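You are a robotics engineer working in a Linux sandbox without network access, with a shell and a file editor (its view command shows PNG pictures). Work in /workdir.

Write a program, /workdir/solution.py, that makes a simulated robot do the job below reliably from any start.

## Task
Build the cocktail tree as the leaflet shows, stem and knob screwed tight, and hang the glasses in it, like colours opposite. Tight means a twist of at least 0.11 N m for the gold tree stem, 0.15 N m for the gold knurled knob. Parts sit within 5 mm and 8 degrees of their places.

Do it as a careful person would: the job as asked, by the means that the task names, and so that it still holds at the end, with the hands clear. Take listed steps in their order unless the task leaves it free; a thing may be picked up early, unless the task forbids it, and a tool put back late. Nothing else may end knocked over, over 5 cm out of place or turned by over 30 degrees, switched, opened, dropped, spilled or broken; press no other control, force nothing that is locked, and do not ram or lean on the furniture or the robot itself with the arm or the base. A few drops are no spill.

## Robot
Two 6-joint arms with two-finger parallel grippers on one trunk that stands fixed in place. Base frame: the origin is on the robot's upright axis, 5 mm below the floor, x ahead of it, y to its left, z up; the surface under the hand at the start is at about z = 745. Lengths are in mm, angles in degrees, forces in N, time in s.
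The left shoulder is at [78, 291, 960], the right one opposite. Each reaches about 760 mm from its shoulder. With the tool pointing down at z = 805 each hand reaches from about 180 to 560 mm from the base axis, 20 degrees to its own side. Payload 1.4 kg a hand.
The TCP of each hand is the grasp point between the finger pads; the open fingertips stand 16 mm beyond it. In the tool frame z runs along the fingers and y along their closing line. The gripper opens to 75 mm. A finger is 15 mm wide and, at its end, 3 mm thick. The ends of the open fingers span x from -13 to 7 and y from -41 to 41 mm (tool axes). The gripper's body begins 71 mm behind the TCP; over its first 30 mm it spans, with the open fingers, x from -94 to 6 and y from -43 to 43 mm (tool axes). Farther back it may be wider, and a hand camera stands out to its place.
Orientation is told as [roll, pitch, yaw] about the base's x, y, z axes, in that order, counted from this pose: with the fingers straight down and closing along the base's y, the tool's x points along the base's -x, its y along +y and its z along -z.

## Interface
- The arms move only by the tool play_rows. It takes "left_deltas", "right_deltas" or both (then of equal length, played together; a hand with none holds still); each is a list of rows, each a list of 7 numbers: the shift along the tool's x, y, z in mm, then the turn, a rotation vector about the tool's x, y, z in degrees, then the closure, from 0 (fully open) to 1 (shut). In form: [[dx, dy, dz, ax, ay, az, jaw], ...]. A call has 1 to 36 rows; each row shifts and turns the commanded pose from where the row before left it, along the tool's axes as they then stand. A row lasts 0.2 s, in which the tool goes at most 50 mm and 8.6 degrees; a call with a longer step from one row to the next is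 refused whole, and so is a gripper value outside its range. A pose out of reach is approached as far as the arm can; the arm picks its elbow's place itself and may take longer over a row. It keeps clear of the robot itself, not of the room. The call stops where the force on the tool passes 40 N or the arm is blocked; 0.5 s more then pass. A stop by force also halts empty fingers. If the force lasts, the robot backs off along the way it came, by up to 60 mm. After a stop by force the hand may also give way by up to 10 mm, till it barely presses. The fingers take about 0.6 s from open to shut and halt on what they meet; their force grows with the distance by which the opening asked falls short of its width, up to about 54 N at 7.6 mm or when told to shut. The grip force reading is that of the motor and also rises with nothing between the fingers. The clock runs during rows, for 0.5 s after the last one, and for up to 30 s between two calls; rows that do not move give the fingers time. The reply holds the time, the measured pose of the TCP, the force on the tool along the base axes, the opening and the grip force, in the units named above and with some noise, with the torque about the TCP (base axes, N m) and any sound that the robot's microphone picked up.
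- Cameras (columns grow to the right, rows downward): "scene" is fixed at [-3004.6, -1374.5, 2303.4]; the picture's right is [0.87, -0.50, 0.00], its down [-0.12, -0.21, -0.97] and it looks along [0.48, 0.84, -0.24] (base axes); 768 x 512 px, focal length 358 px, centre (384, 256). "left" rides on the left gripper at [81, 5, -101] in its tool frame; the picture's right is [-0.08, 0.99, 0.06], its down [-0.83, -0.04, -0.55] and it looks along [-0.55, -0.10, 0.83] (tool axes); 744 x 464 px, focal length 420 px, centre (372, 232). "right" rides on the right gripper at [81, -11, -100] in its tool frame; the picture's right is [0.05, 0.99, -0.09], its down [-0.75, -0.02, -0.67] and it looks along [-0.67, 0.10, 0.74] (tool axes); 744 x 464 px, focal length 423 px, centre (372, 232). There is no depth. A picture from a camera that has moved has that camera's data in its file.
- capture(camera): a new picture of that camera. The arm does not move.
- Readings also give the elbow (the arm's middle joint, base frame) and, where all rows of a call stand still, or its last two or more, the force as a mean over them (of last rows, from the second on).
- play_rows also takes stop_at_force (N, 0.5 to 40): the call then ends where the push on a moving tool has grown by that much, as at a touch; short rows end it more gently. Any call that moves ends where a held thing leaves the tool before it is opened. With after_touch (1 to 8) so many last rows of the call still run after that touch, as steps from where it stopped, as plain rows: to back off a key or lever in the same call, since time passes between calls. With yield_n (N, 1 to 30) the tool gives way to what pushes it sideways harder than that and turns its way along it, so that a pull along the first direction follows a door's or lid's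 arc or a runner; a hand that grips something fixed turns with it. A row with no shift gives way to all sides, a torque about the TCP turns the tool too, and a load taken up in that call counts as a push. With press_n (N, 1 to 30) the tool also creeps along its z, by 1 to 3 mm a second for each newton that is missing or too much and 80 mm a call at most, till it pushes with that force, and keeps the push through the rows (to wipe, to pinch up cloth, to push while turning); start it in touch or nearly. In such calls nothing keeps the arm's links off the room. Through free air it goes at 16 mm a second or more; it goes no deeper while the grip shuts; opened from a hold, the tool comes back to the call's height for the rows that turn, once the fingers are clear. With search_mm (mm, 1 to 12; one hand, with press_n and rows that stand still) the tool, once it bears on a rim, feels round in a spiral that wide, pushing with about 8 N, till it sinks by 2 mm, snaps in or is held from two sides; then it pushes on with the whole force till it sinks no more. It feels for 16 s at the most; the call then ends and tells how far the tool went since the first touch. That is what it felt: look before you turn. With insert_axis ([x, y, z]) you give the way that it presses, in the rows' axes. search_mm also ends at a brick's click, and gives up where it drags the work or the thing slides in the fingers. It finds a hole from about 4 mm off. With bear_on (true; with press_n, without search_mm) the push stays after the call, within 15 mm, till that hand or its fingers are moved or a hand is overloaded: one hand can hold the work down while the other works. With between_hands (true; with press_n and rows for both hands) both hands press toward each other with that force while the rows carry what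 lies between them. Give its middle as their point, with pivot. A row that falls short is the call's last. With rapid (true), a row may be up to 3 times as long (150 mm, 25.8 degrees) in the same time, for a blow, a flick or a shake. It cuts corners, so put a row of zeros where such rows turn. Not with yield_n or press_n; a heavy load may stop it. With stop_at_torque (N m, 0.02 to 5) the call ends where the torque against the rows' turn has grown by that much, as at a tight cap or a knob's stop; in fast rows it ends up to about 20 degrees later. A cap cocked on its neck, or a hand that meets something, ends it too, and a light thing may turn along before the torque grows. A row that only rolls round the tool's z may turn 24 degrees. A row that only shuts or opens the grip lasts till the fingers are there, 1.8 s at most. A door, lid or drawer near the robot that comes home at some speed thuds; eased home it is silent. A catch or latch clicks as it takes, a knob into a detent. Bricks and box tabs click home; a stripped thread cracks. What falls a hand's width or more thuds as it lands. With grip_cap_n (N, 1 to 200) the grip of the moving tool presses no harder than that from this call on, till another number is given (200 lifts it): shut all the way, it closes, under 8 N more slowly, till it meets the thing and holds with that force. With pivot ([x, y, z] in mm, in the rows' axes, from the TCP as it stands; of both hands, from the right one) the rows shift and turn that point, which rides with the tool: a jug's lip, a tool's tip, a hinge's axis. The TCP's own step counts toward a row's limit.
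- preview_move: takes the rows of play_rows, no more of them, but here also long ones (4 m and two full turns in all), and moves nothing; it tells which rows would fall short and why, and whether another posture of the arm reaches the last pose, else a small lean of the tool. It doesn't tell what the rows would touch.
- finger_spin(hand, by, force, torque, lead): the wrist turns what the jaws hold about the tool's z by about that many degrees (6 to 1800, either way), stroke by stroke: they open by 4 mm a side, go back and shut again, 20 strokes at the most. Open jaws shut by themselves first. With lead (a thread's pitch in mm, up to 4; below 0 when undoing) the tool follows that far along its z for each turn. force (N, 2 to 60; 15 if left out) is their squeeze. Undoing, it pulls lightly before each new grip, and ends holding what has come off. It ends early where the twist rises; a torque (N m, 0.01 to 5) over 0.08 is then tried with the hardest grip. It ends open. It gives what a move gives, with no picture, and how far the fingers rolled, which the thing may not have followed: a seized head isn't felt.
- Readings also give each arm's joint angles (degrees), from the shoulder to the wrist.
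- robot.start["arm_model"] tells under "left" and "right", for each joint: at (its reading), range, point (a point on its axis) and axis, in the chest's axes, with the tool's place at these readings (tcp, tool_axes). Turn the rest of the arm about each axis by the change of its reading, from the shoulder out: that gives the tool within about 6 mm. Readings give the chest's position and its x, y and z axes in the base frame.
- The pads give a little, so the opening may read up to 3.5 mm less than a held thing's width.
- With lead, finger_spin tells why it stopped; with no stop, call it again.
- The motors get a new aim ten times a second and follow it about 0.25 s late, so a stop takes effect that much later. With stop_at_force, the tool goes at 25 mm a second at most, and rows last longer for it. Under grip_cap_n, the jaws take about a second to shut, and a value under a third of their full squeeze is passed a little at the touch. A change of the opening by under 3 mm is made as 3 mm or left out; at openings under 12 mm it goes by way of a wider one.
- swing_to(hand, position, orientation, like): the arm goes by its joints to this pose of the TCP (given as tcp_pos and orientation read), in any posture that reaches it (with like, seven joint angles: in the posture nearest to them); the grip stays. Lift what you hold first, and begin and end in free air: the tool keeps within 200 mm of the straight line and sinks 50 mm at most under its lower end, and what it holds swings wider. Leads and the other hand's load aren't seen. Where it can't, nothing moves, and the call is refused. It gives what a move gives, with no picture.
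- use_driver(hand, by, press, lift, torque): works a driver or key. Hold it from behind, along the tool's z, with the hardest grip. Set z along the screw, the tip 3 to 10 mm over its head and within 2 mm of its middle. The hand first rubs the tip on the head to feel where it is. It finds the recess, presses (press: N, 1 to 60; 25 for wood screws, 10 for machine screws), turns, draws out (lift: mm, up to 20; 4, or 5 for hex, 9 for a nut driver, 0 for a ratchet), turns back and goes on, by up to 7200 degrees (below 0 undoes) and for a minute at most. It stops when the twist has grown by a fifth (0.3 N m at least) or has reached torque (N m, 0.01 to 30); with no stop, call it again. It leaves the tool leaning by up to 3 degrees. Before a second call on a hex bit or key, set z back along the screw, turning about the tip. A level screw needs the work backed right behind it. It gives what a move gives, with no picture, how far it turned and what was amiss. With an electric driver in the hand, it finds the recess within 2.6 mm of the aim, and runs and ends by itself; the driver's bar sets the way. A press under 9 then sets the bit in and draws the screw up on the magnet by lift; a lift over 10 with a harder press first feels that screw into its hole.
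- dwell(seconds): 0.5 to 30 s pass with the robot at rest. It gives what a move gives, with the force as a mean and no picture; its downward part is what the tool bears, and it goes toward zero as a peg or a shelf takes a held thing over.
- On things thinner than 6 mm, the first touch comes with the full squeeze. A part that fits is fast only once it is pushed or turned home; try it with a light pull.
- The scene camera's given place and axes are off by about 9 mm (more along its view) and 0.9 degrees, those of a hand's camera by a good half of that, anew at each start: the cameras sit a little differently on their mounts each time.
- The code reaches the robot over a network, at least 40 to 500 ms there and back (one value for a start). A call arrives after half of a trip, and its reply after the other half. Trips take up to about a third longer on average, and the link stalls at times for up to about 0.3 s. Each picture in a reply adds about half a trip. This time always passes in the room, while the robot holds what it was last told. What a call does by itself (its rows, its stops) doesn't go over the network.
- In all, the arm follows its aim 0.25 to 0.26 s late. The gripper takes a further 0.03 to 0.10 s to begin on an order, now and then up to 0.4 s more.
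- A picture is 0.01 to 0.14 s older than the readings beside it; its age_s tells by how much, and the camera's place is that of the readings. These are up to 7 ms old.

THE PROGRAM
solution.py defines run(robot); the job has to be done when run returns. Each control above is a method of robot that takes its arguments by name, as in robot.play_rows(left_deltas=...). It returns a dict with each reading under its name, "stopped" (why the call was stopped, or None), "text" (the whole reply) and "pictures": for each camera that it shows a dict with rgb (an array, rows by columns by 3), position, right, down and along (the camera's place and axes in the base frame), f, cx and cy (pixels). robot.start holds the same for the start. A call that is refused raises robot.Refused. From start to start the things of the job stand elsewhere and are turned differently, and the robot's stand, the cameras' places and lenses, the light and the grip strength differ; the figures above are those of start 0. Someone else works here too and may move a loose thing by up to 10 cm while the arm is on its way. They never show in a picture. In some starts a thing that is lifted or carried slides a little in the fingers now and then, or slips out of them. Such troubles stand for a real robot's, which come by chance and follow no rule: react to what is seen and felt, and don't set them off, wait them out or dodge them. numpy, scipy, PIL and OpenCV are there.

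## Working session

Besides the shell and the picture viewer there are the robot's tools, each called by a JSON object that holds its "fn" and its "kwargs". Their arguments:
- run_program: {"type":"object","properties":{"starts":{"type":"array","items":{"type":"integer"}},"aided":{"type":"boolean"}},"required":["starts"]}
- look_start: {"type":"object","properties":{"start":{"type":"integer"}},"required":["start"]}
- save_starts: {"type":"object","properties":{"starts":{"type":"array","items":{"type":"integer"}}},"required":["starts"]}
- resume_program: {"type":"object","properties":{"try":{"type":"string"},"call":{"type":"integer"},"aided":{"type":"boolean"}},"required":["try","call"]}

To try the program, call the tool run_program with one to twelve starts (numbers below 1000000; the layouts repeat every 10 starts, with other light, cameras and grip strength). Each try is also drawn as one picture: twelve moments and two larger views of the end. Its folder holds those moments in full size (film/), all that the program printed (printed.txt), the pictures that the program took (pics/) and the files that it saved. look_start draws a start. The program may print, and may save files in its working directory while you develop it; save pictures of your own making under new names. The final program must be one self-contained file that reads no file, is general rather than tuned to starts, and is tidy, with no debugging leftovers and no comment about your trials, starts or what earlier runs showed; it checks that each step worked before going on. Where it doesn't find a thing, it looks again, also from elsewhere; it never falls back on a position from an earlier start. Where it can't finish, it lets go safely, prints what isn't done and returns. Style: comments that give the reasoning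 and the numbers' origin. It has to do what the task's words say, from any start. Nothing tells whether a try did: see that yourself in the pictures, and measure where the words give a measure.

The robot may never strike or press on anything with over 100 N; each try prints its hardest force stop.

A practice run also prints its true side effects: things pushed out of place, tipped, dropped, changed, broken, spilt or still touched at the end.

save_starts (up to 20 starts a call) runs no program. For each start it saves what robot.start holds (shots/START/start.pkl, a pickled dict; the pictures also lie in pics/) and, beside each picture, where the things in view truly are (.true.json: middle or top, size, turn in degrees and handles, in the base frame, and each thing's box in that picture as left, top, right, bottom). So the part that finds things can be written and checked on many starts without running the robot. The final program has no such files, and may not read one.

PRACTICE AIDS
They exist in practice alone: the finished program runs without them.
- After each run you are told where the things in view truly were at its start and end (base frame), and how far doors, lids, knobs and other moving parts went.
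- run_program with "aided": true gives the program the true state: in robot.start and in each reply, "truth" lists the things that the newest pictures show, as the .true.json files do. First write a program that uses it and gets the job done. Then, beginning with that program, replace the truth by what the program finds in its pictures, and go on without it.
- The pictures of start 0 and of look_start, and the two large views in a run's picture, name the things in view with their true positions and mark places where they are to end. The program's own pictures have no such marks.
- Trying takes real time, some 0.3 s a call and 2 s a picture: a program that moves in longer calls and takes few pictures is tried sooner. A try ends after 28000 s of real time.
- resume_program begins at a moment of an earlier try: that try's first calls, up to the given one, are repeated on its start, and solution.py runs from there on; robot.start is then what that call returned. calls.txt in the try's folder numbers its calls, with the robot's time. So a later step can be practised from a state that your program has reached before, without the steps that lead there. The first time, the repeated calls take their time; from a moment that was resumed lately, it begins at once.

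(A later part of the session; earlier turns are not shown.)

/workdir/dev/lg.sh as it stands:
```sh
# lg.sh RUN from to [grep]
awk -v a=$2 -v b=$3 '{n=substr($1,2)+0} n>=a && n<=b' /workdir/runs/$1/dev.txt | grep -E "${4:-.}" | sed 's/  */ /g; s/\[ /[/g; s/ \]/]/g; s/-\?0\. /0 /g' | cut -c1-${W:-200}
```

```bash
cd /workdir; sed -n 1,260p src/j_build.py
```

```text
# ======================================================================================================
# Building the tree
# ======================================================================================================

CROWN = Shape().add_turned([(130, 160), (130, 240)], GOLD).add_turned([(30, 0), (30, 160)], GOLD)  # a finished tree
SLOTS = [("stem", 0), ("hub", 0), ("knob", 0), *itertools.product(("branch", "glass"), range(4))]
DRAG = 110  # the stud creeps out of the fingertips under the pull, so they take it anew after this far
PATIENCE = 30  # steps for one slot; a failed one counts twice

# For each loose fit: how far above its seat the part meets its pin or hole, and how well it has to be aimed.
FITS = {"hub": (STEM_LENGTH - COLLAR_TOP, 1.0), "branch": (PEG_LENGTH, 0.6), "glass": (GLASS_SINKS, 1.5)}

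# A screwed part meets its stud `entry` above its seat and rests on the thread `thread` above it. It is pinched
# `head` above its base, where it is `width` wide. With `grip` (N) the pads slip at about 0.35 N m, well above
# the task's `tight`, and so guard the thread.
Screw = collections.namedtuple("Screw", "entry thread lead head width grip tight")
SCREWS = {STEM: Screw(11, 5, 1.25, 119, 36, 18, 0.11), KNOB: Screw(10, 5.5, 0.9, 28, 22.2, 200, 0.15)}
TWIST_MARGIN = 0.08  # N m; four times the scatter of a mean of three readings


class Builder(Handler):
    def __init__(self, robot):
        super().__init__(robot)
        self.tree, self.site, self.screwer, self.sought, self.faults = {}, None, None, set(), []

    @property
    def foot(self):
        return self.world.loose(FOOT)[0]

    # ---- the building site

    def fence_in(self):
        """Everything needed lies in the hull of the parts and the robot; the leaflet stands somewhere behind it."""
        points = [apply(t.T, t.kind.skin) for t in self.world.loose()] + [box((0, 330), (-650, 650), [0])]
        edges = ConvexHull(np.vstack(points)[:, :2]).equations
        self.world.fence = edges[edges[:, 0] > 0.4] - [0, 0, 45]

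    def choose_site(self):
        """A hand can point straight down at the knob only about 400 mm from its arm's base: the foot goes there."""
        world, start = self.world, self.foot.T[:3, 3]
        grid = box(range(290, 540, 10), range(-560, 561, 15), [world.height])
        way = grid - start
        cost = np.interp(norm(way, axis=1), (0, 14, 15, 1200), (0, 0.2, 2.5, 22))
        cost += np.clip(100 - world.table_margin(grid), 0, None) / 10
        cost[world.table_margin(grid) < 55] = np.inf
        for thing in world.loose():
            if thing.kind is not FOOT:
                offsets = (apply(thing.T, thing.kind.bulk[::15]) - start) * [1, 1, 0]
                along = np.clip(offsets @ way.T / (norm(way, axis=1) ** 2 + 1), 0, 1)
                gaps = np.where(along > 0, norm(offsets[:, None] - along[..., None] * way, axis=-1), np.inf).min(0) - 90
                # The rest has to stay where it is; parts can be moved aside.
                cost += 100 * (gaps < 8) + (gaps < 30) if thing.kind is REST else 2.0 * (gaps < 15)
        costs = [cost + np.interp(norm((grid - arm.base)[:, :2], axis=1), (280, 350, 390, 420, 470, 480),
                                  (30, 0, 0, 2, 12, 1000)) for arm in self.arms]
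        a, index = np.unravel_index(np.argmin(costs), (2, len(grid)))
        self.screwer, self.site = self.arms[a], grid[index]
        world.reserved = [(self.site, 150)] + [(at, 105) for at in np.linspace(start, self.site, 8)]

    def in_the_way(self):
        """The parts that lie in the foot's path or, once it has arrived, that the growing tree would cut off."""
        world, start = self.world, self.foot.T[:3, 3]
        way = (self.site - start) * [1, 1, 0]
        for thing in sorted(world.loose(*PARTS), key=world.remoteness):
            offsets = (apply(thing.T, thing.kind.skin) - start) * [1, 1, 0]
            along = np.clip(offsets @ way / (way @ way + 1), 0, 1)
            if norm(way) > 15 and (norm(offsets - np.outer(along, way), axis=1)[along > 0] < 102).any():
                yield thing
            elif norm(way) <= 15 and thing.kind is not STEM and not self.in_reach(thing, thing.T):
                yield thing

    def best_grasp(self, thing, T, crowned):
        """(cost, arm, tool) for the thing at T if no other loose part were there, but perhaps the finished tree."""
        best = (np.inf,)
        for arm in self.arms:
            obstacles = Obstacles(self.world, arm, self.world.loose(*PARTS) + [thing], other_arm=False)
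            obstacles.bodies += [(CROWN, pose(p=self.site), 5)] * crowned
            grasps, costs = taking(obstacles, thing.kind, squared_up(thing.kind, T))
            tool = squared_up(thing.kind, T) @ grasps.tools[np.unravel_index(costs.argmin(), costs.shape)]
            best = min(best, (costs.min(), arm, tool), key=lambda entry: entry[0])
        return best

    def in_reach(self, thing, T):
        return self.best_grasp(thing, T, True)[0] < 4

    def set_aside(self, thing):
        def places():
            stops = table_stops(self.world, thing)
            for stop in stops:  # a part that is left the wrong way up will have to be moved once more
                stop.cost, stop.suits = 0.9 * MOVE_COST * (stop.rest[2, 2] < 0.9), functools.partial(self.in_reach, thing)
            return [stop for stop in stops if norm(apply(stop.rest, thing.kind.shape.middle) - origin) > 40]

        origin = thing.middle
        arm, stop, tool = self.fetch(thing, places, self.arms, "")
        self.put_down(arm, stop, tool)

    def make_way(self, thing, asking=()):
        """Helps a part for which no chain of picks and puts is found."""
        if thing.parent in self.arms:
            return self.lay_down(thing.parent)
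        believed = thing.T
        self.look_anew(thing)
        if thing.misses or norm(step_between(believed, thing.T)) > 5:
            return None
        cost, *grasp = self.best_grasp(thing, thing.T, False)
        if np.isinf(cost):
            return self.draw_nearer(thing, asking)
        arm, tool = grasp
        if not self.unblock(thing, arm, tool, np.zeros(3), asking):
            self.pick(arm, thing, GRASPS[thing.kind].cost[:, None])  # it can be taken, but not left in a known pose
            self.lay_down(arm)
        return None

    def unblock(self, thing, arm, tool, way, asking):
        """Moves a part that is in the way of the hand or the thing as both go along `way`. Tells whether one was."""
        shifts = np.linspace(0, way, 4)
        joints = arm.joints_for(poses(np.eye(3), shifts) @ tool)
        skins = apply(thing.T, thing.kind.skin) + shifts[:, None]
        for other in self.world.loose(*PARTS):
            alone = Obstacles(self.world, arm, other_arm=False, slack=100)
            alone.bodies = [(other.kind.shape, other.T, 0)]
            if other not in (thing, *asking) and min(*alone.of_postures(joints, 60), *alone.of_spheres(skins, 0)) < 8:
                try:
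                    self.set_aside(other)
                except NoWay:
                    self.make_way(other, (thing, *asking))
                return True
        return False

    def draw_nearer(self, thing, asking):
        """Pushes a part toward the robot: with the fingertips if they reach it, else with a branch."""
        world = self.world
        nearer = [t for t in world.loose(*PARTS) if world.remoteness(t) < world.remoteness(thing)]
        rakes = [None] + [RAKE] * any(t.kind is BRANCH for t in nearer)
        for rake, leave_out in itertools.product(rakes, ([], nearer)):
            pushes = [plan_push(world, arm, thing, rake, leave_out) for arm in self.arms]
            push = min(filter(None, pushes), key=lambda push: push.cost, default=None)
            if push and not leave_out:
                return self.push(push.arm, thing) if rake is None else self.rake_in(push.arm, thing)
            if push and self.unblock(thing, push.arm, push.tool, push.way, asking):
                return None
        raise Trouble(f"the {thing.kind.name} is out of reach")

    def draw_foot(self):
        """Slides the foot, which is too heavy to lift, to the site by its stud."""
        world, foot, grasps = self.world, self.foot, GRASPS[FOOT]
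        best = (np.inf,)
        for arm, share in itertools.product(self.arms, (1, 0.6, 0.3)):
            end = shifted(foot.T, share * (self.site - foot.T[:3, 3]) * [1, 1, 0])
            obstacles = Obstacles(world, arm, [foot], other_arm=False)
            onward = grasp_costs(obstacles, grasps, end) + grasps.cost[:, None] + 20 * (1 - share)
            total = (onward + grasp_costs(obstacles, grasps, foot.T)).min()
            best = min(best, (total, arm, onward, end), key=lambda entry: entry[0])
        if np.isinf(best[0]):
            raise Trouble("the foot's stud is out of reach")
        _, arm, onward, end = best
        self.approach(arm, foot, onward)
        self.shut(arm, 7)  # under 8 N the fingers close slowly, and do not strike the unyielding stud
        self.shut(arm, grasps.force)
        begin = arm.T
        way = end[:3, 3] - foot.T[:3, 3]
        goal = begin[:3, 3] + way + 6 * unit(way)  # under this pull the hand is read some 6 mm ahead of where it is
        # The joints are so soft that the aim runs 50 mm or more ahead before the foot follows.
        for _ in range(12 + int(norm(way) / 8)):
            drawn, left = (arm.T - begin)[:3, 3] * [1, 1, 0], goal - arm.T[:3, 3]
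            if left @ unit(way) < 3 or norm(drawn) > DRAG or norm(step_between(arm.read, arm.aim)[:3]) > 130:
                break
            step = unit(left * [1, 1, 0]) * np.clip(norm(left), 8, 24) + Z * (left[2] - 0.5)
            if self.play(arm, [shifted(arm.aim, step * k / 4) for k in (1, 2, 3, 4)])["stopped"] or arm.opening < 3:
                break
        world.shove(foot, drawn, 3 if arm.opening > 3 else 20)
        self.relax(arm)
        self.withdraw(arm, grasps.width[0])
        self.look(arm)

    # ---- fitting parts

    def seat(self, slot):
        """The thing that carries a slot of the tree, and the slot's pose on it."""
        name, k = slot
        if name == "stem":
            return self.foot, pose(p=Z * BOSS_TOP)
        stem = self.tree["stem", 0]
        if name == "hub":  # with a corner toward the arm, no branch points straight at it or away from it
            outward = (stem.T[:3, 3] - self.screwer.base) * [1, 1, 0]
            return stem, pose(frame(Z, stem.T[:3, :3].T @ outward) @ rot(45 * Z), Z * COLLAR_TOP)
        if name == "knob":
            return stem, pose(p=Z * (COLLAR_TOP + HUB_HEIGHT))
        if name == "branch":
            return self.tree["hub", 0], pose(rot(90 * k * Z)) @ pose(p=(SOCKET_RADIUS, 0, HUB_HEIGHT))
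        return self.tree["branch", k], pose(p=RING_MIDDLE - Z * GLASS_SINKS)

    def place_of(self, slot):
        parent, local = self.seat(slot)
        return parent.T @ local

    def height_over(self, thing, slot):
        return (inv(self.place_of(slot)) @ thing.T)[2, 3]

    def jostle(self, by):
        """Allows for the tree having slid or turned a little under a touch."""
        self.world.shove(self.foot, np.zeros(3), by)
        if ("hub", 0) in self.tree:
            self.world.loosen(self.tree["hub", 0], spread(0, (0, 0, 2 * by)))

    def is_at(self, thing, slot, height=3.5):
        """Whether a thing stands in a slot, or at most `height` above it. The task allows 5 mm and 8 degrees."""
        off = inv(self.place_of(slot)) @ thing.T
        turn = norm(rotvec(off)) if thing.kind is BRANCH else angle_between(off[:3, 2], Z)
        return norm([*off[:2, 3], off[2, 3] - np.clip(off[2, 3], 0, height - 3.5)]) < 3.5 and turn < 6

    def steer(self, arm, T, within):
        """Brings the load to T. Small turns are left alone, since each one upsets the position again."""
        for _ in range(9):
            load = arm.held.T
            step = step_between(load, self.aligned(arm, arm.T, T) @ arm.held.local)
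            while np.isinf(reach_cost(arm.joints_for(nudged(load, step) @ inv(arm.held.local)))) and norm(step[3:]) < 12:
                step[3:] += np.cross(unit((T[:3, 3] - arm.base) * [1, 1, 0]), Z)  # lean outward to reach it
            step[3:] *= norm(step[3:]) > 1.2
            if norm(step[:2]) < within and abs(step[2]) < 1.5 and not step[3:].any():
                break
            step[:3] *= 0.8 if norm(step[:3]) < 3 else 1
            self.move(arm, nudged(load, step) @ inv(arm.held.local), 6)

    def insert(self, arm, slot, tool, entry, seated, within):
        """Lowers the load onto its seat. It meets its pin or hole `entry` above that, and can sink to `seated`."""
        thing, (parent, _) = arm.held, self.seat(slot)
        self.go(arm, self.hover(arm, tool, up=entry + 12))
        marks = apply(thing.T, thing.kind.skin[thing.kind.skin[:, 2] < 30])
        marks = np.vstack([marks, apply(self.place_of(slot), circle(len(marks)) * 20)])
        expected = self.place_of(slot)
        watcher = self.inspect(marks, (200, 240, 290, 350, 430), (20, 27, 35, 45), [thing, parent])
        for attempt in range(8):
            # If the aim was true and it still does not go in, the pictures are a little off: try all round.
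            aside = rot(137 * attempt * Z) @ X * 0.4 * attempt * (attempt > 1)
            for _ in range(3):
                self.check_hold(arm, watcher)
                if norm((self.place_of(slot) - expected)[:3, 3]) > 20 or self.foot.misses and parent.misses:
                    raise Trouble("the tree is not where it was")
                T = shifted(self.place_of(slot), aside + Z * (entry + 3.5))
                far = norm((T - thing.T)[:2, 3]) > 2 + 2 * within
                self.steer(arm, T, 2 * within if far else within)
                if not far:
                    break
            above = arm.aim
            if self.press_home(arm, slot, entry, seated):
                self.check_hold(arm, watcher)  # before it is let go
                if norm(apply(inv(self.place_of(slot)), thing.T[:3, 3]) - Z * seated) < 4:
                    return watcher
            self.freely(arm, [nudged(arm.aim, step_between(arm.aim, above) * (k + 1) / 5) for k in range(5)])
            if thing.misses > 4:  # it no longer sits in the fingers as it is believed to
                break
        self.lay_down(arm)  # to be taken afresh
        raise Trouble(f"the {thing.kind.name} does not go onto its seat")

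    def press_home(self, arm, slot, entry, seated):
        """Aims below the seat; the arm then presses with about 0.4 N for each mm that it cannot go."""
        def sink(by):
            count = int(by / 3) + 1
            self.freely(arm, [shifted(arm.aim, -Z * by * (k + 1) / count) for k in range(count)])
            return self.height_over(arm.held, slot)
```

```bash
cd /workdir; sed -n 261,500p src/j_build.py
```

```text
        height = sink(self.height_over(arm.held, slot) - max(seated - 6, entry - 12))
        self.jostle(0.6)
        entered = max(entry - 3.5, (entry + seated) / 2)
        for radius in (4, 7):  # it stands on the rim; the joints' friction leaves a mm or two of such a circle
            if height > entered:
                self.freely(arm, [shifted(arm.aim, out * radius) for out in circle(10)] + [arm.aim])
                height = self.height_over(arm.held, slot)
        if height > entered:
            return False
        for push in range(4):
            if height < seated + 1.2 and (push or entry - seated < 9):
                return True
            if push:  # rocking frees a part that has wedged
                at = inv(arm.T) @ arm.held.T
                self.freely(arm, [arm.aim @ at @ pose(rot(2.5 * axis)) @ inv(at) for axis in circle(4)] + [arm.aim])
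            height = sink(7 if push else min(height - seated + 6, 24))
        return height < seated + 2

    def enter(self, slot, thing, lift=0.0):
        """From now on counts the thing as a part of the tree."""
        parent, local = self.seat(slot)
        if thing.parent in self.arms:
            thing.parent.held = None
        elif thing.kind is HUB:
            local = pose(inv(parent.T) @ thing.T, local[:3, 3])
        self.world.attach(thing, parent, shifted(local, Z * lift), spread(2, (3, 3, 6)))
        self.tree[slot] = thing

    def verify(self, slot, since):
        """Makes sure, by two pictures later than `since`, that a part sits in its slot; else takes it for loose."""
        world, thing, (_, local) = self.world, self.tree[slot], self.seat(slot)
        for _ in range(4):
            fine = self.is_at(thing, slot)
            if len(thing.seen_from) >= since + 2 + (not fine):
                break
            self.look_anew(thing, elevations=(28, 38, 20, 50))
        if len(thing.seen_from) > since and fine:
            return world.pin(thing, local[:3, 3], {STEM: 0.1, HUB: 0.3, KNOB: 0.3}.get(thing.kind, 1.5))
        del self.tree[slot]
        world.attach(thing, world.table, inv(world.table.T) @ thing.T, spread(3, 4))
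        if len(thing.seen_from) == since:
            self.lost_at = thing.middle
            world.forget(thing)
        raise Trouble(f"the {thing.kind.name} does not sit in its place")

    def fit(self, slot, thing, entry, within):
        """Puts the hub, a branch or a glass into its slot."""
        if thing.parent not in self.arms and self.is_at(thing, slot):
            self.enter(slot, thing)
            return self.verify(slot, len(thing.seen_from))
        arm, _, tool = self.fetch(thing, lambda: [Stop(self.place_of(slot))], self.arms, "seat")
        watcher = self.insert(arm, slot, tool, entry, 0, within)
        since = len(thing.seen_from)
        self.enter(slot, thing)
        self.relax(arm)
        self.withdraw(arm, arm.opening)
        for looker in filter(None, (arm, watcher)):
            self.look(looker)
        return self.verify(slot, since)

    # ---- screwing

    def over_axis(self, arm, T, rolls):
        """Tool poses that pinch T's origin from above at the rolls, leaning outward no more than the reach asks."""
        outward = unit((T[:3, 3] - arm.base) * [1, 1, 0])
        leans = np.array([rot(lean * np.cross(outward, Z)) for lean in np.arange(0, 14, 0.5)])
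        R = leans @ np.array([rot(roll * Z) @ frame(-Z, -outward) for roll in rolls])[:, None]
        R = swing(Z, self.foot.T[:3, 2]) @ R
        tools = poses(R, T[:3, 3] - R @ SPIN_PINCH)
        fine = np.isfinite(reach_cost(arm.joints_for(tools)))
        if not fine.any(1).all():
            raise Trouble("the tree is too far away for screwing")
        return tools[np.arange(len(tools)), fine.argmax(1)]

    def roll_of(self, arm):
        inward = unit((arm.base - arm.T[:3, 3]) * [1, 1, 0])
        return np.arctan2(np.cross(inward, arm.T[:3, 0])[2], inward @ arm.T[:3, 0]) / DEG

    def stroke(self, arm, T, to, step, **options):
        roll = self.roll_of(arm)
        rolls = np.linspace(roll, to, 2 + int(abs(to - roll) / step))
        return self.play(arm, list(Posture(arm, arm.joints_for(self.over_axis(arm, T, rolls))).tool), **options)

    def screw(self, slot, thing, screw):
        """Sets the stem or the knob on its thread and turns it, half a turn for each grip, until it is tight."""
        arm = self.screwer

        def pinch(lift):
            return self.place_of(slot) @ pose(p=Z * (screw.head + lift))

        if thing.parent not in self.arms and self.is_at(thing, slot, screw.thread + 2):
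            arm.jaw = 1 - opening_for(screw.width) / 75
            self.go(arm, self.hover(arm, self.over_axis(arm, pinch(3), [85])[0], back=BACK_OFF))
            self.look(arm)
            self.move(arm, self.over_axis(arm, pinch(3), [85])[0], 8)
        else:
            self.fetch(thing, lambda: [Stop(self.place_of(slot))], [arm], "spin")
            tool = self.aligned(arm, self.over_axis(arm, pinch(0), [85])[0], self.place_of(slot))
            self.insert(arm, slot, tool, screw.entry, screw.thread, 0.8)
            lift = apply(inv(pinch(0)) @ arm.T, SPIN_PINCH)[2]
            self.stroke(arm, pinch(lift - 3), -90, 7)  # the first half turn, with a light push, makes the thread catch
        self.enter(slot, thing, screw.thread)
        idle, grip, tight = [], screw.grip, False
        for stroke in range(1, int(2 * screw.thread / screw.lead) + 9):
            axis = pinch(max(0.0, screw.thread - stroke * screw.lead / 2) + 1)
            self.open(arm, opening_for(screw.width))
            self.stroke(arm, axis, 90, 15, rapid=True)
            self.shut(arm, grip)
            if arm.opening < screw.width - 8:
                break
            twist = self.run_down(arm, axis, idle, screw.tight + TWIST_MARGIN)
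            tight = twist > screw.tight + TWIST_MARGIN
            if twist:
                self.relax(arm)
                grip *= 1.5  # if it is not tight yet, the fingers have slipped
            if tight:
                break
        thing.local, since = self.seat(slot)[1], len(thing.seen_from)
        self.withdraw(arm, screw.width)
        self.jostle(4)
        self.look(arm)
        self.verify(slot, since)
        if not tight:
            self.faults.append(f"the {thing.kind.name} is in its place but was not felt to get tight")

    def run_down(self, arm, axis, idle, enough):
        """One stroke. Returns the lasting twist, beyond the usual one in `idle`, that ended it; else 0."""
        roll, raised = 90, []
        while roll > -88 and len(raised) < 15 and not (len(raised) > 2 and np.mean(raised[-3:]) > enough):
            roll = max(roll - (2 if raised else 20), -90)
            self.stroke(arm, axis, roll, 7.5)
            excess = arm.twist - np.median(idle or [arm.twist])
            if excess > (0.05 if raised else 0.1):  # single readings scatter by 0.03 N m
                raised.append(excess)
            else:
                raised = []
                idle.append(arm.twist)
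        return np.mean(raised[-3:]) if len(raised) > 2 else 0

    # ---- the job

    def due(self, free):
        """The next of the free slots in the leaflet's order, and the kinds that may go there."""
        name = free[0][0]
        if name not in ("branch", "glass"):
            return free[0], [kind for kind in KINDS if kind.name == name]
        # The far side comes first, while nothing is in the way.
        slot = max((s for s in free if s[0] == name),
                   key=lambda s: min(norm(self.place_of(s)[:3, 3] - arm.base) for arm in self.arms))
        if name == "branch":
            return slot, [BRANCH]
        hung = [((k - slot[1]) % 2 == 0, thing.kind) for (name, k), thing in self.tree.items() if name == "glass"]
        return slot, [kind for kind in GLASSES if all(opposite == (other is kind) for opposite, other in hung)]

    def find(self, kinds, in_hand):
        """Searches for whatever has newly gone missing, and in any case for the foot and a part of the kinds."""
        world = self.world

        def at_hand():
            return world.loose(FOOT) and (in_hand or world.loose(*kinds))

        if not at_hand() or set(world.lacking()) - self.sought:
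            self.survey(set(KINDS) - self.sought | {FOOT, *kinds}, self.lost_at)
            self.fence_in()
        self.lost_at, self.sought = None, {REST, *world.lacking()}
        if not at_hand():
            raise Trouble(f"the {kinds[0].name if world.loose(FOOT) else 'foot'} is nowhere to be seen")

    def next_step(self, free):
        """Does whatever is due next."""
        world, (slot, kinds) = self.world, self.due(free)
        held = next((arm.held for arm in self.arms if arm.held), None)
        if held and held.kind not in kinds:
            return self.set_aside(held)
        self.find(kinds, held)
        if slot[0] == "stem":
            self.choose_site()
            for thing in self.in_the_way():
                return self.set_aside(held or thing)
            if norm((self.site - self.foot.T[:3, 3])[:2]) > 15:
                return self.set_aside(held) if held else self.draw_foot()
        self.site = self.foot.T[:3, 3]
        world.reserved = [(self.site, 150)]
        thing = held or min(world.loose(*kinds), key=lambda t: world.remoteness(t) * (not self.is_at(t, slot)))
        if thing.kind in SCREWS:
            return self.screw(slot, thing, SCREWS[thing.kind])
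        return self.fit(slot, thing, *FITS[slot[0]])

    def build(self):
        """Works until the tree is done, or until too many steps in a row have not added to it."""
        for arm in self.arms:
            self.world.see(arm, self.robot.start["pictures"][arm.name])
        steps = []
        while len(self.tree) < len(SLOTS) and steps.count(len(self.tree)) < PATIENCE:
            steps.append(len(self.tree))
            try:
                try:
                    self.next_step([slot for slot in SLOTS if slot not in self.tree])
                except NoWay as trouble:
                    self.make_way(trouble.thing)
            except Trouble as trouble:
                self.setback(trouble)
                steps.append(len(self.tree))

    def setback(self, trouble):
        print(f"Setback: {trouble}.")
        self.call("dwell", seconds=2)  # time for emptied fingers to shut and for a fallen thing to come to rest
        slipped = [self.lost_load(arm) for arm in self.arms]
        if self.attempted is not None and not any(slipped):
            self.world.unlucky.append(self.attempted)

    def finish(self):
        """Lays down whatever is still held, takes the hands clear and tells what is not done."""
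        for arm, _ in itertools.product(self.arms, range(3)):
            try:
                if arm.held:
                    self.lay_down(arm)
                self.park(arm)
            except Trouble as trouble:
                self.setback(trouble)
        left = [name for name, k in SLOTS if (name, k) not in self.tree]
        for fault in self.faults + [f"{left.count(name)} x {name} not in the tree" for name in dict.fromkeys(left)]:
            print(f"Not done: {fault}.")
        if not left and not self.faults:
            print("The tree is built and the glasses hang in it.")


def run(robot):
    builder = Builder(robot)
    builder.build()
    builder.finish()
```

{"fn": "run_program", "kwargs": {"starts": [5,25,18,12], "aided": true}}

```text
start 5: the program ran to its end; ended at 474 s after 240 calls; force stops 0; side effects: none; picture: runs/028_start5/film.png
truly, at the start (base frame, mm): marble tree foot middle [560.0, 167.0, 760.0], turned 57.0 degrees; gold tree branch middle [436.0, 346.0, 744.0], turned -79.0 degrees; purple cordial glass middle [474.0, -169.0, 776.0], turned 148.0 degrees; gold tree branch middle [577.0, 593.0, 744.0], turned -2.0 degrees; gold tree branch middle [733.0, 369.0, 744.0], turned 22.0 degrees; purple cordial glass middle [519.0, -43.0, 776.0], turned -118.0 degrees; pink cordial glass middle [739.0, -332.0, 776.0], turned 149.0 degrees; gold tree stem middle [450.0, -300.0, 758.0], turned 144.0 degrees; gold knurled knob middle [744.0, 22.0, 751.0], turned -180.0 degrees; wooden muddler middle [511.0, -695.0, 802.0], turned -75.0 degrees; beech branch rest middle [573.0, 416.0, 751.0], turned -103.0 degrees
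truly, at the end (base frame, mm): marble tree foot middle [458.0, 181.0, 760.0], turned 41.0 degrees; purple cordial glass middle [474.0, -169.0, 776.0], turned 148.0 degrees; pink cordial glass middle [340.0, -324.0, 776.0], turned -152.0 degrees; gold tree branch middle [393.0, -64.0, 744.0], turned 30.0 degrees; purple cordial glass middle [519.0, -43.0, 776.0], turned -118.0 degrees; pink cordial glass middle [739.0, -332.0, 776.0], turned 149.0 degrees; gold tree stem middle [357.0, -2.0, 817.0], turned 139.0 degrees; gold knurled knob middle [360.0, -184.0, 750.0], turned -88.0 degrees
235 Setback: the right arm finds no free way.
236 Setback: the right arm finds no free way.
237 Setback: the right arm finds no free way.
238 Setback: the right arm finds no free way.
239 Setback: the right arm finds no free way.
[240] END 0 pics 55 cpu 114

start 25: the program ran to its end; ended at 417 s after 190 calls; force stops 0; side effects: ct stem is still touched; picture: runs/028_start25/film.png
truly, at the start (base frame, mm): marble tree foot middle [560.0, 167.0, 769.0], turned 57.0 degrees; walnut hub middle [762.0, -198.0, 762.0], turned -116.0 degrees; gold tree branch middle [436.0, 346.0, 754.0], turned -79.0 degrees; purple cordial glass middle [474.0, -169.0, 786.0], turned 148.0 degrees; gold tree branch middle [577.0, 593.0, 754.0], turned -2.0 degrees; pink cordial glass middle [593.0, -183.0, 786.0], turned -149.0 degrees; gold tree branch middle [733.0, 369.0, 754.0], turned 22.0 degrees; purple cordial glass middle [519.0, -43.0, 786.0], turned -118.0 degrees; gold tree branch middle [774.0, 213.0, 754.0], turned 103.0 degrees; pink cordial glass middle [739.0, -332.0, 786.0], turned 149.0 degrees; gold tree stem middle [451.0, -299.0, 768.0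], turned 144.0 degrees; gold knurled knob middle [744.0, 22.0, 760.0], turned -180.0 degrees; beech branch rest middle [573.0, 417.0, 761.0], turned -103.0 degrees; wooden muddler middle [511.0, -695.0, 811.0], turned -75.0 degrees
truly, at the end (base frame, mm): marble tree foot middle [448.0, 174.0, 769.0], turned 28.0 degrees; walnut hub middle [700.0, -234.0, 762.0], turned -115.0 degrees; gold tree branch middle [436.0, 346.0, 754.0], turned -79.0 degrees; purple cordial glass middle [474.0, -169.0, 786.0], turned 148.0 degrees; gold tree branch middle [577.0, 593.0, 754.0], turned -2.0 degrees; pink cordial glass middle [593.0, -183.0, 786.0], turned -149.0 degrees; gold tree branch middle [378.0, -101.0, 754.0], turned -119.0 degrees; purple cordial glass middle [515.0, -44.0, 786.0], turned -128.0 degrees; gold tree branch middle [426.0, 518.0, 754.0], turned 151.0 degrees; pink cordial glass middle [739.0, -332.0, 786.0], turned 149.0 degrees; gold tree stem middle [359.0, -20.0, 853.0], turned 137.0 degrees; gold knurled knob middle [661.0, -40.0, 760.0], turned 126.0 degrees
[190] END 0 pics 45 cpu 95

start 18: the program ran to its end; ended at 1295 s after 679 calls; force stops 0; side effects: none; picture: runs/028_start18/film.png
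truly, at the start (base frame, mm): marble tree foot middle [664.0, 77.0, 768.0], turned -79.0 degrees; walnut hub middle [857.0, -115.0, 761.0], turned 60.0 degrees; gold tree branch middle [619.0, 423.0, 769.0], turned -150.0 degrees; purple cordial glass middle [693.0, -125.0, 785.0], turned -10.0 degrees; gold tree branch middle [766.0, 276.0, 753.0], turned 100.0 degrees; pink cordial glass middle [507.0, -111.0, 785.0], turned 68.0 degrees; gold tree branch middle [486.0, 217.0, 753.0], turned -88.0 degrees; purple cordial glass middle [834.0, -11.0, 785.0], turned 65.0 degrees; gold tree branch middle [659.0, 272.0, 769.0], turned 162.0 degrees; pink cordial glass middle [678.0, -272.0, 785.0], turned 55.0 degrees; gold tree stem middle [901.0, -302.0, 767.0], turned 142.0 degrees; gold knurled knob middle [488.0, 90.0, 759.0], turned -97.0 degrees; beech branch rest middle [624.0, 393.0, 760.0], turned -67.0 degrees
truly, at the end (base frame, mm): marble tree foot middle [465.0, 193.0, 768.0], turned -24.0 degrees; walnut hub middle [506.0, -276.0, 761.0], turned -1.0 degrees; gold tree branch middle [619.0, 423.0, 769.0], turned -150.0 degrees; purple cordial glass middle [478.0, -102.0, 785.0], turned -11.0 degrees; gold tree branch middle [493.0, 583.0, 753.0], turned 151.0 degrees; pink cordial glass middle [504.0, -411.0, 785.0], turned 82.0 degrees; gold tree branch middle [603.0, -74.0, 753.0], turned -29.0 degrees; purple cordial glass middle [730.0, -209.0, 776.0], turned 9.0 degrees; gold tree branch middle [605.0, -256.0, 767.0], turned 58.0 degrees; pink cordial glass middle [624.0, -353.0, 785.0], turned 10.0 degrees; gold tree stem middle [901.0, -302.0, 767.0], turned 142.0 degrees; gold knurled knob middle [395.0, 562.0, 770.0], turned 150.0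 degrees
33 Setback: the branch is not where it was.
Not done: 1 x stem not in the tree.
Not done: 1 x hub not in the tree.
Not done: 1 x knob not in the tree.
Not done: 4 x branch not in the tree.
Not done: 4 x glass not in the tree.
[679] END 0 pics 172 cpu 280

start 12: the program ran to its end; ended at 734 s after 359 calls; force stops 0; side effects: none; picture: runs/028_start12/film.png
truly, at the start (base frame, mm): marble tree foot middle [590.0, -507.0, 767.0], turned -148.0 degrees; walnut hub middle [453.0, -747.0, 759.0], turned -86.0 degrees; gold tree branch middle [842.0, -163.0, 767.0], turned 174.0 degrees; purple cordial glass middle [500.0, -670.0, 783.0], turned -30.0 degrees; gold tree branch middle [475.0, -224.0, 751.0], turned -144.0 degrees; pink cordial glass middle [344.0, -829.0, 783.0], turned -40.0 degrees; gold tree branch middle [438.0, -346.0, 751.0], turned -56.0 degrees; purple cordial glass middle [362.0, -637.0, 783.0], turned -18.0 degrees; gold tree branch middle [797.0, -448.0, 751.0], turned 9.0 degrees; pink cordial glass middle [295.0, -609.0, 783.0], turned 152.0 degrees; gold tree stem middle [270.0, -478.0, 765.0], turned 2.0 degrees; gold knurled knob middle [417.0, -485.0, 758.0], turned 29.0 degrees
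truly, at the end (base frame, mm): marble tree foot middle [428.0, -424.0, 767.0], turned -134.0 degrees; walnut hub middle [453.0, -747.0, 759.0], turned -86.0 degrees; gold tree branch middle [235.0, -538.0, 763.0], turned 53.0 degrees; gold tree branch middle [518.0, -218.0, 751.0], turned 0.0 degrees; pink cordial glass middle [344.0, -829.0, 783.0], turned -40.0 degrees; gold tree branch middle [276.0, -720.0, 751.0], turned -1.0 degrees; purple cordial glass middle [362.0, -637.0, 783.0], turned -18.0 degrees; gold tree branch middle [873.0, -499.0, 763.0], turned 42.0 degrees; pink cordial glass middle [295.0, -609.0, 783.0], turned 152.0 degrees; gold tree stem middle [613.0, -139.0, 765.0], turned -179.0 degrees; gold knurled knob middle [235.0, -656.0, 758.0], turned 121.0 degrees; leaflet middle [749.0, -736.0, 879.0], turned -141.0 degrees; beech branch rest middle [757.0, -209.0, 758.0], turned -142.0 degrees
155 Setback: the branch cannot be taken as planned.
288 Setback: the branch is out of reach.
352 Setback: the branch is out of reach.
355 Setback: the branch is out of reach.
358 Setback: the branch is out of reach.
[359] END 0 pics 92 cpu 182
```

```bash
cd /workdir/dev; W=210 bash lg.sh 028_start5 215 240 2>/dev/null || cat lg.sh
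```

```text
[215 427] r 4 [0.6 0 -38.1 0 0.1 0.] 0.05 -> [584.7 -253.2 778.3] [3.9 -48.1 77.1] F [-0.9 0.7 -1.8] t 0.0 w 70.8 0.1 
[216 427] PIC 51 r 0.2s 5 
[216 427] CHECKPOINT 
[216 427] >> fetch stem[452.7 -298.6 758.6] 
[216 427] >> pick right stem[452.7 -298.6 758.6] 
[217 433] r 22 [83.6 6.7 -62.8 64.7 15.3 92.] 0.4 -> [436.8 -289. 794.8] [-2. -40.9 -33.3] F [4.9 -0.5 -2.8] t 0.05 w 45.8 0.1 
[218 433] PIC 52 r 0.2s 3 
[219 435] r 3 [-3.4 1.1 30.4 0.2 -0.3 0.2] 0.52 -> [453.6 -302.4 776.8] [-2.1 -41.5 -33.9] F [-4.1 -0.8 2.8] t -0.01 w 35.9 0.2 
[220 436] r 1 [0.9 1.7 2.8 -0.2 0.4 -0.3] 0.52 -> [457.8 -300.9 775.1] [-2. -41.2 -33.6] F [-4.7 -0.4 2.2] t -0.12 w 35.9 0.2 
[221 437] r 1 [1.8 -2. -0.1 0.1 0.1 -0.] 0.52 -> [457.7 -301.2 775.] [-1.9 -41.4 -33.7] F [0.3 0.5 0.3] t -0.04 w 35.9 0.1 
[222 438] r 1 [1.8 -1.7 -0.3 0.1 0.3 -0.1] 0.52 -> [452.9 -302.3 771.8] [-2.2 -40.8 -33.6] F [-3.4 -0.4 0.8] t -0.01 w 35.9 0.0 
[223 439] r 3 [-3. 1.9 21.5 -0.1 -0.4 -0.] 0.52 -> [466. -310.2 758.4] [-2.4 -41.1 -33.5] F [-1.5 0.1 1.4] t 0.01 w 35.9 0.0 
[224 440] r 1 [-0.2 0.4 1.4 -0.2 -0.1 0.1] 0.52 -> [468.5 -310.9 758.2] [-1.8 -41.3 -33.6] F [0 0.9 0.7] t -0.04 w 35.9 0.0 
[225 440] r 1 [1.5 -0.4 -0.4 0.3 0.1 -0.] 0.52 -> [468. -309.7 757.8] [-2. -41. -33.5] F [0.6 0.2 1.8] t -0.05 w 35.9 0.0 
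[226 442] r 2 [0 0 0 0 0 0.] 1.0 {'grip_cap_n': 200} -> [467.8 -310.7 757.4] [-2.1 -41.1 -33.6] F [0.5 1.1 0.5] t -0.04 w 22.0 50.7 
[227 443] r 4 [-19.6 -1. -22.6 0 0 -0.] 1.0 -> [459.6 -311.3 777.1] [-3.6 -39.6 -32.5] F [0.3 -0.7 -2.9] t 0.0 w 22.0 51.0 
[228 443] PIC 53 r 0.2s 3 HELD stem[0.6 0.1 -0.5 0 0.1 -0.] s0.85/0.63
[228 443] >> put_down right stop[360 0 740.2][0 0 1.] 
[229 450] r 27 [-320.6 40.5 -241.6 22.1 42.2 -169.1] 1.0 -> [351.7 5.6 827.] [1.2 47.7 136.9] F [1.1 4. -1.4] t -0.06 w 22.0 51.1 
[230 450] PIC 54 r 0.2s 3 HELD stem[0.1 0 -0.1 0 0 -0.] s0.81/0.58
[231 451] r 3 [-12.9 -1.1 16.2 0.5 2. -1.2] 1.0 -> [354.3 3.7 807.8] [2.1 49.5 138.7] F [0.7 -0.5 -1.] t 0.01 w 22.0 51.0 
[232 453] r 4 [-8.5 -0.2 7.9 0 0.1 -0.2] 1.0 -> [354.9 3.8 799.6] [2.3 49.6 139.2] F [0.2 0.2 0.8] t -0.06 w 22.0 50.5 
[233 454] r 1 [0 0 0 0 0 0.] 0.52 -> [355.4 3.3 800.] [2.8 49.9 139.6] F [-0.8 -1.2 0.3] t -0.04 w 35.9 0.1 
[234 455] r 4 [1.2 -0.1 -37.9 0 -0.1 -0.] 0.52 -> [337.1 23.4 827.3] [2.4 51.1 139.9] F [-0.6 -2.8 1.1] t 0.01 w 35.9 0.0 
[235 455] PIC 55 r 0.2s 4 
[235 455] >> pick left stem[359.6 1.1 817.7] 
[235 455] ## TROUBLE the right arm finds no free way ['screw:2356', 'fetch:1941', 'pick:1852', 'approach:1834', 'go:1746', 'park:1742', 'travel:1326', 'route:1240']
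[236 459] r {'seconds': 2} -> [337.2 23.4 827.4] [2.4 51.1 139.9] F [-0.5 -2. 1.2] t 0.0 w 35.9 0.1 
[236 459] CHECKPOINT 
[236 459] >> fetch stem[359.6 1.1 817.7] 
[236 459] >> pick left stem[359.6 1.1 817.7] 
[236 459] ## TROUBLE the right arm finds no free way ['screw:2356', 'fetch:1941', 'pick:1852', 'approach:1834', 'go:1746', 'park:1742', 'travel:1326', 'route:1240']
[237 462] r {'seconds': 2} -> [337.2 23.4 827.4] [2.4 51.1 139.9] F [0.2 -2.4 1.4] t 0.0 w 35.9 0.1 
[237 462] CHECKPOINT 
[237 462] >> fetch stem[359.6 1.1 817.7] 
[237 462] >> pick left stem[359.6 1.1 817.7] 
[237 462] ## TROUBLE the right arm finds no free way ['screw:2356', 'fetch:1941', 'pick:1852', 'approach:1834', 'go:1746', 'park:1742', 'travel:1326', 'route:1240']
[238 466] r {'seconds': 2} -> [337.2 23.4 827.4] [2.4 51.1 139.9] F [-0.6 -2.9 -0.1] t 0.02 w 35.9 0.0 
[238 466] CHECKPOINT 
[238 466] >> fetch stem[359.6 1.1 817.7] 
[238 466] >> pick left stem[359.6 1.1 817.7] 
[238 466] ## TROUBLE the right arm finds no free way ['screw:2356', 'fetch:1941', 'pick:1852', 'approach:1834', 'go:1746', 'park:1742', 'travel:1326', 'route:1240']
[239 470] r {'seconds': 2} -> [337.2 23.4 827.4] [2.4 51.1 139.9] F [0.5 -2.6 0.8] t 0.03 w 35.9 0.1 
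[239 470] CHECKPOINT 
[239 470] >> fetch stem[359.6 1.1 817.7] 
[239 470] >> pick left stem[359.6 1.1 817.7] 
[239 470] ## TROUBLE the right arm finds no free way ['screw:2356', 'fetch:1941', 'pick:1852', 'approach:1834', 'go:1746', 'park:1742', 'travel:1326', 'route:1240']
[240 474] r {'seconds': 2} -> [337.2 23.4 827.4] [2.4 51.1 139.9] F [0.5 -1.8 0.] t -0.01 w 35.9 0.1 
[240 474] ## END 0 pics 55 cpu 114
```

```bash
cd /workdir; cat src/g_motion.py
```

```text
# ======================================================================================================
# Moving without touching anything
# ======================================================================================================

TRAVEL_MARGIN = 18.0  # the soft joints cut corners and trail by about a centimetre
LEVER = np.array([7, 7, 6, 4, 3, 1.5])  # about the mm that the hand moves for a degree of each joint


class Trouble(Exception):
    """A step did not go as planned. The caller looks again and plans anew."""


class NoWay(Trouble):
    def __init__(self, thing):
        super().__init__(f"there is no way to handle the {thing.kind.name}")
        self.thing = thing


@functools.lru_cache(maxsize=64)
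def hand_spheres(opening):
    """Rows of (x, y, z, radius) in the tool frame that cover the fingers, the gripper's body and the camera."""
    zs, backs, thicks = np.array(FINGER[::-1]).T
    rows = []
    for z in (15, 10, 5, -1, -8, -16, -24, -32, -40, -48):
        back, thick = np.interp(z, zs, backs), np.interp(z, zs, thicks)
        for t in np.linspace(0, 1, 2 + int((FINGER_FRONT - back) / 11)):
            r = (thick + t * (min(thick, 3) - thick)) / 2
            x = FINGER_FRONT - r + t * (back - FINGER_FRONT + 2 * r)
            rows += [(x, side * (opening / 2 + r), z, r + 0.04 * (15 - z)) for side in (-1, 1)]
    half = max(43.0, opening / 2 + 20)
    rows += [(*p, 8) for p in box(np.linspace(-94, 2, 6), np.linspace(5 - half, half - 5, 5), [-62])]
    rows += [(*p, 26) for p in box((-76, -12), (-20, 20), [-92])]
    rows += [(-44, 0, -130, 38), (30, 0, -118, 14), (60, 0, -118, 14), (90, -8, -110, 20), (90, 8, -110, 20)]
    return np.array(rows)


def carried(stack, points):
    """The points as each pose of a stack places them."""
    return points @ stack[:, :3, :3].transpose(0, 2, 1) + stack[:, None, :3, 3]


def reach_cost(joints):
    """0 well inside the joints' ranges, rising toward their ends and a straight elbow; inf beyond them."""
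    low = JOINT_LOW + [0, 0, FOREARM_BEND + 6, 0, 0, 0]
    margin = np.nan_to_num(np.minimum(joints - low, JOINT_HIGH - joints), nan=-1.0)
    return np.where(margin.min(-1) < 2, np.inf, (np.clip(1 - margin / [15, 15, 35, 10, 25, 20], 0, 1) ** 2).sum(-1))


class Obstacles:
    """What one arm has to keep clear of, as things stand now."""

    def __init__(self, world, arm, leave_out=(), other_arm=True, slack=0.0):
        self.arm, self.height, self.fence, self.unlucky = arm, world.height - slack, world.fence, world.unlucky
        self.bodies = [(t.kind.shape, t.T, -slack) for t in world.things if t not in leave_out and t is not arm.held]
        self.bodies += [(PLATE, pose(p=-Z * lower), 18) for lower in (0, 70)]  # a hand under it would be trapped
        if other_arm:
            self.bodies += [(*body, 30) for a in world.arms if a is not arm for body in a.bodies()]

    def of_spheres(self, centres, radii):
        """The least gap (up to 30) for each row of sphere centres."""
        gap = np.minimum(centres[..., 2] - self.height - radii, 30.0)
        if len(self.fence):  # the leaflet leans back from somewhere behind the parts
            beyond = (centres[..., :2] @ self.fence[:, :2].T + self.fence[:, 2]).max(-1)
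            gap = np.minimum(gap, (centres[..., 2] - self.height) / 2 - beyond - radii)
        radii = np.broadcast_to(radii, gap.shape)
        low, high = centres.min((0, 1)), centres.max((0, 1))
        for shape, T, pad in self.bodies:
            middle, bound = apply(T, shape.middle), shape.radius + pad + 30
            if norm(middle - np.clip(middle, low, high)) < bound + 50:
                near = np.nonzero(((centres - middle) ** 2).sum(-1) < (bound + radii) ** 2)
                if len(near[0]):
                    gap[near] = np.minimum(gap[near], shape.distance(apply(inv(T), centres[near])) - radii[near] - pad)
        return gap.min(1)

    def stigma(self, tools):
        """A cost for tool poses near those that have failed before, so that something else is tried."""
        return sum(4 * (norm((tools - tool)[:, :3] * [60, 60, 60, 1], axis=(1, 2)) < 30) for tool in self.unlucky)

    def of_hand(self, tools, spheres):
        return self.of_spheres(carried(tools, spheres[:, :3]), spheres[:, 3])

    def of_links(self, posture):
        centres = [posture.elbow + t * (posture.wrist - posture.elbow) for t in (0, 0.25, 0.5, 0.75, 1)]
        centres += [posture.knuckle, posture.knuckle - 65 * posture.under]
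        return self.of_spheres(np.stack(centres, axis=1), np.array([55, 50, 45, 45, 45, 40, 40.0]))

    def of_postures(self, joints, opening=None):
        """The least gap of the whole arm and its load for each set of joint readings."""
        arm = self.arm
        posture = Posture(arm, joints + arm.joint_errors(joints))
        spheres = hand_spheres(round(max(arm.opening, 75 * (1 - arm.jaw)) if opening is None else opening))
        if arm.held:
            skin = apply(arm.held.local, arm.held.kind.skin)
            spheres = np.vstack([spheres, np.c_[skin, np.full(len(skin), 2.0)]])
        tools = arm.base_error() @ posture.tool
        own_base = norm(carried(tools, spheres[::-6, :3])[..., :2] - arm.base[:2], axis=-1).min(1) - 100
        return np.minimum.reduce([self.of_hand(tools, spheres), self.of_links(posture), own_base])

    def route(self, start, goal):
        """Via points in joint space from start to goal: the shortest free path through a small road map."""
        raised = [q + [0, -min(lift, q[1] + 55), bend, 0, 0, 0] for q in (start, goal)
                  for lift, bend in ((8, 0), (18, 0), (30, 10), (45, 15), (15, 15), (35, 35))]
        drawn = np.random.default_rng(0).uniform([-40, -45, 50, 20, 60, -40], [40, 25, 120, 85, 120, 40], (40, 6))
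        drawn[:, [0, 5]] += np.linspace(start, goal, 40)[:, [0, 5]]
        nodes = np.vstack([start, goal, raised, drawn])
        shifts = np.vstack([unit(box((-1, 0, 1), (-1, 0, 1), (0.1, 1.3))) * far for far in (35, 100)])
        escapes = self.arm.joints(poses(np.eye(3), shifts)[:, None] @ Posture(self.arm, nodes[:2]).tool).reshape(-1, 6)
        more = np.vstack([nodes, escapes[np.isfinite(reach_cost(escapes))]])
        for road_map, margin in ((nodes, TRAVEL_MARGIN), (more, TRAVEL_MARGIN), (more, TRAVEL_MARGIN / 2)):
            vias = self.shortest(road_map, margin)
            if vias is not None:
                return vias
        raise Trouble(f"the {self.arm.name} arm finds no free way")

    def shortest(self, nodes, margin):
        """The shortest path from the first node to the second; a link is checked only when it is about to be used."""
        gaps = self.of_postures(nodes)
        keep = np.isfinite(reach_cost(nodes)) & (gaps > margin) | (np.arange(len(nodes)) < 2)
        nodes, gaps = nodes[keep], gaps[keep]
        length = norm((nodes[:, None] - nodes) * LEVER, axis=-1)
        cost, free = length + 40, set()
        while True:
            total, before = dijkstra(cost, indices=1, return_predecessors=True)
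            if np.isinf(total[0]):
                return None
            path = [0]
            while path[-1] != 1:
                path.append(before[path[-1]])
            for i, j in zip(path, path[1:]):
                if (i, j) not in free:
                    t = np.linspace(0, 1, 3 + int(length[i, j] / 18))
                    # An end may lie close to something; the way then has to draw away from it.
                    gain = margin / 150 * length[i, j]
                    needed = np.minimum(np.minimum(gaps[i] + gain * t, gaps[j] + gain * (1 - t)) - 2, margin)
                    if (self.of_postures(nodes[i] + np.outer(t, nodes[j] - nodes[i])) < needed).any():
                        cost[i, j] = cost[j, i] = np.inf
                        break
                    free.add((i, j))
            else:
                return nodes[path]


def paced(tools, speed):
    """Picks rows from a fine sequence of tool poses: `speed` mm and 8 degrees a row at most, eased at both ends."""
    shift = norm(np.diff(tools[:, :3, 3], axis=0), axis=1)
    turn = norm(np.diff(tools[:, :3, :3], axis=0), axis=(1, 2)) / 2 ** 0.5 / DEG
    progress = np.r_[0, np.cumsum(np.maximum(shift / speed, turn / 7.6))]
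    steps = np.r_[0.5, np.ones(max(0, int(np.ceil(progress[-1] - 1.3)))), 0.55, 0.25]
    marks = np.cumsum(steps) * progress[-1] / steps.sum()
    return [*tools[np.searchsorted(progress, marks[:-1])], tools[-1]]


class Rig:
    """The robot's controls, in terms of true poses."""

    def __init__(self, robot):
        self.robot = robot
        self.arms = [Arm(name, robot.start) for name in ("left", "right")]
        self.world = World(self.arms)

    def other(self, arm):
        return self.arms[arm is self.arms[0]]

    def call(self, control, **arguments):
        try:
            reply = getattr(self.robot, control)(**arguments)
        except self.robot.Refused as refusal:
            raise Trouble(f"{control} was refused: {refusal}") from None
        for arm in self.arms:
            arm.note(reply)
        return reply

    def look(self, arm):
        return self.world.see(arm, self.robot.capture(camera=arm.name)["pictures"][arm.name])

    def play(self, arm, aims, **options):
        """Sends the commanded pose through the aims, one a row. Returns the last reply."""
        for first in range(0, len(aims), 36):
            chunk = aims[first:first + 36]
            steps = [inv(a) @ b for a, b in zip([arm.aim, *chunk], chunk)]
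            rows = [[*map(float, step[:3, 3]), *map(float, rotvec(step)), float(arm.jaw)] for step in steps]
            reply = self.call("play_rows", **{arm.name + "_deltas": rows}, **options)
            # A stop makes the reading the commanded pose. After a row that fell short it is only a guess at it.
            short = f"{arm.name} hand out of reach" in reply["text"]
            arm.aim = arm.read if reply["stopped"] or short else chunk[-1]
            arm.adrift = (arm.adrift or short) and not reply["stopped"]
            if reply["stopped"] or short:
                break
        return reply

    def freely(self, arm, aims):
        stopped = self.play(arm, aims)["stopped"]
        if stopped:
            raise Trouble(f"the {arm.name} arm was stopped on its way: {stopped}")

    def travel(self, arm, joints):
        """Goes to the joint readings through free air."""
        for _ in range(3):
            vias = Obstacles(self.world, arm).route(arm.joints(arm.read), joints)
            vias[0] = np.nan_to_num(arm.joints(arm.aim) - vias[0]) + vias[0]
            fine = [np.linspace(a, b, 2 + int(norm((b - a) * LEVER) * 2)) for a, b in zip(vias, vias[1:])]
            self.freely(arm, paced(Posture(arm, np.vstack(fine)).tool, 32 if arm.held else 45))
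            if not arm.adrift:
                break
            # A swing to the present pose makes the commanded pose known again.
            turn = Rotation.from_matrix(arm.read[:3, :3] @ DOWN).as_euler("xyz", degrees=True)
            arm.aim, arm.adrift = arm.read, False
            self.call("swing_to", hand=arm.name, position=arm.read[:3, 3].tolist(), orientation=turn.tolist(),
                      like=np.insert(arm.joints(arm.read), 2, 0).tolist())

    def line(self, arm, T, speed):
        """Rows that take the tool straight to the true pose T, allowing for its present lag behind the aim."""
        joints = arm.joints_for(T)
        if np.isnan(joints).any():
            raise Trouble(f"a pose is out of the {arm.name} arm's reach")
        step = step_between(arm.read, Posture(arm, joints).tool)
        count = int(max(norm(step[:3]) / speed, norm(step[3:]) / 6)) + 1
        return [nudged(arm.aim, step * (k + 1) / count) for k in range(count)]

    def move(self, arm, T, speed=15, within=np.inf):
        """Goes straight to T, and repeats what is left of the way until friction leaves less than `within`."""
        for _ in range(4):
            self.freely(arm, self.line(arm, T, speed))
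            if norm(step_between(arm.T, T) * [1, 1, 1, 0.7, 0.7, 0.7]) < within:
                break

    def relax(self, arm):
        """Takes the aim back to where the tool is, so that the hand does not spring away when it lets go."""
        step = step_between(arm.aim, arm.read)
        count = int(max(norm(step[:3]) / 12, norm(step[3:]) / 4)) + 1
        self.freely(arm, [nudged(arm.aim, step * (k + 1) / count) for k in range(count)])

    def open(self, arm, opening):
        arm.jaw = 1 - min(opening, 75) / 75
        return self.play(arm, [arm.aim])

    def shut(self, arm, force):
        arm.jaw = 1.0
        return self.play(arm, [arm.aim] * 2, grip_cap_n=force)
```

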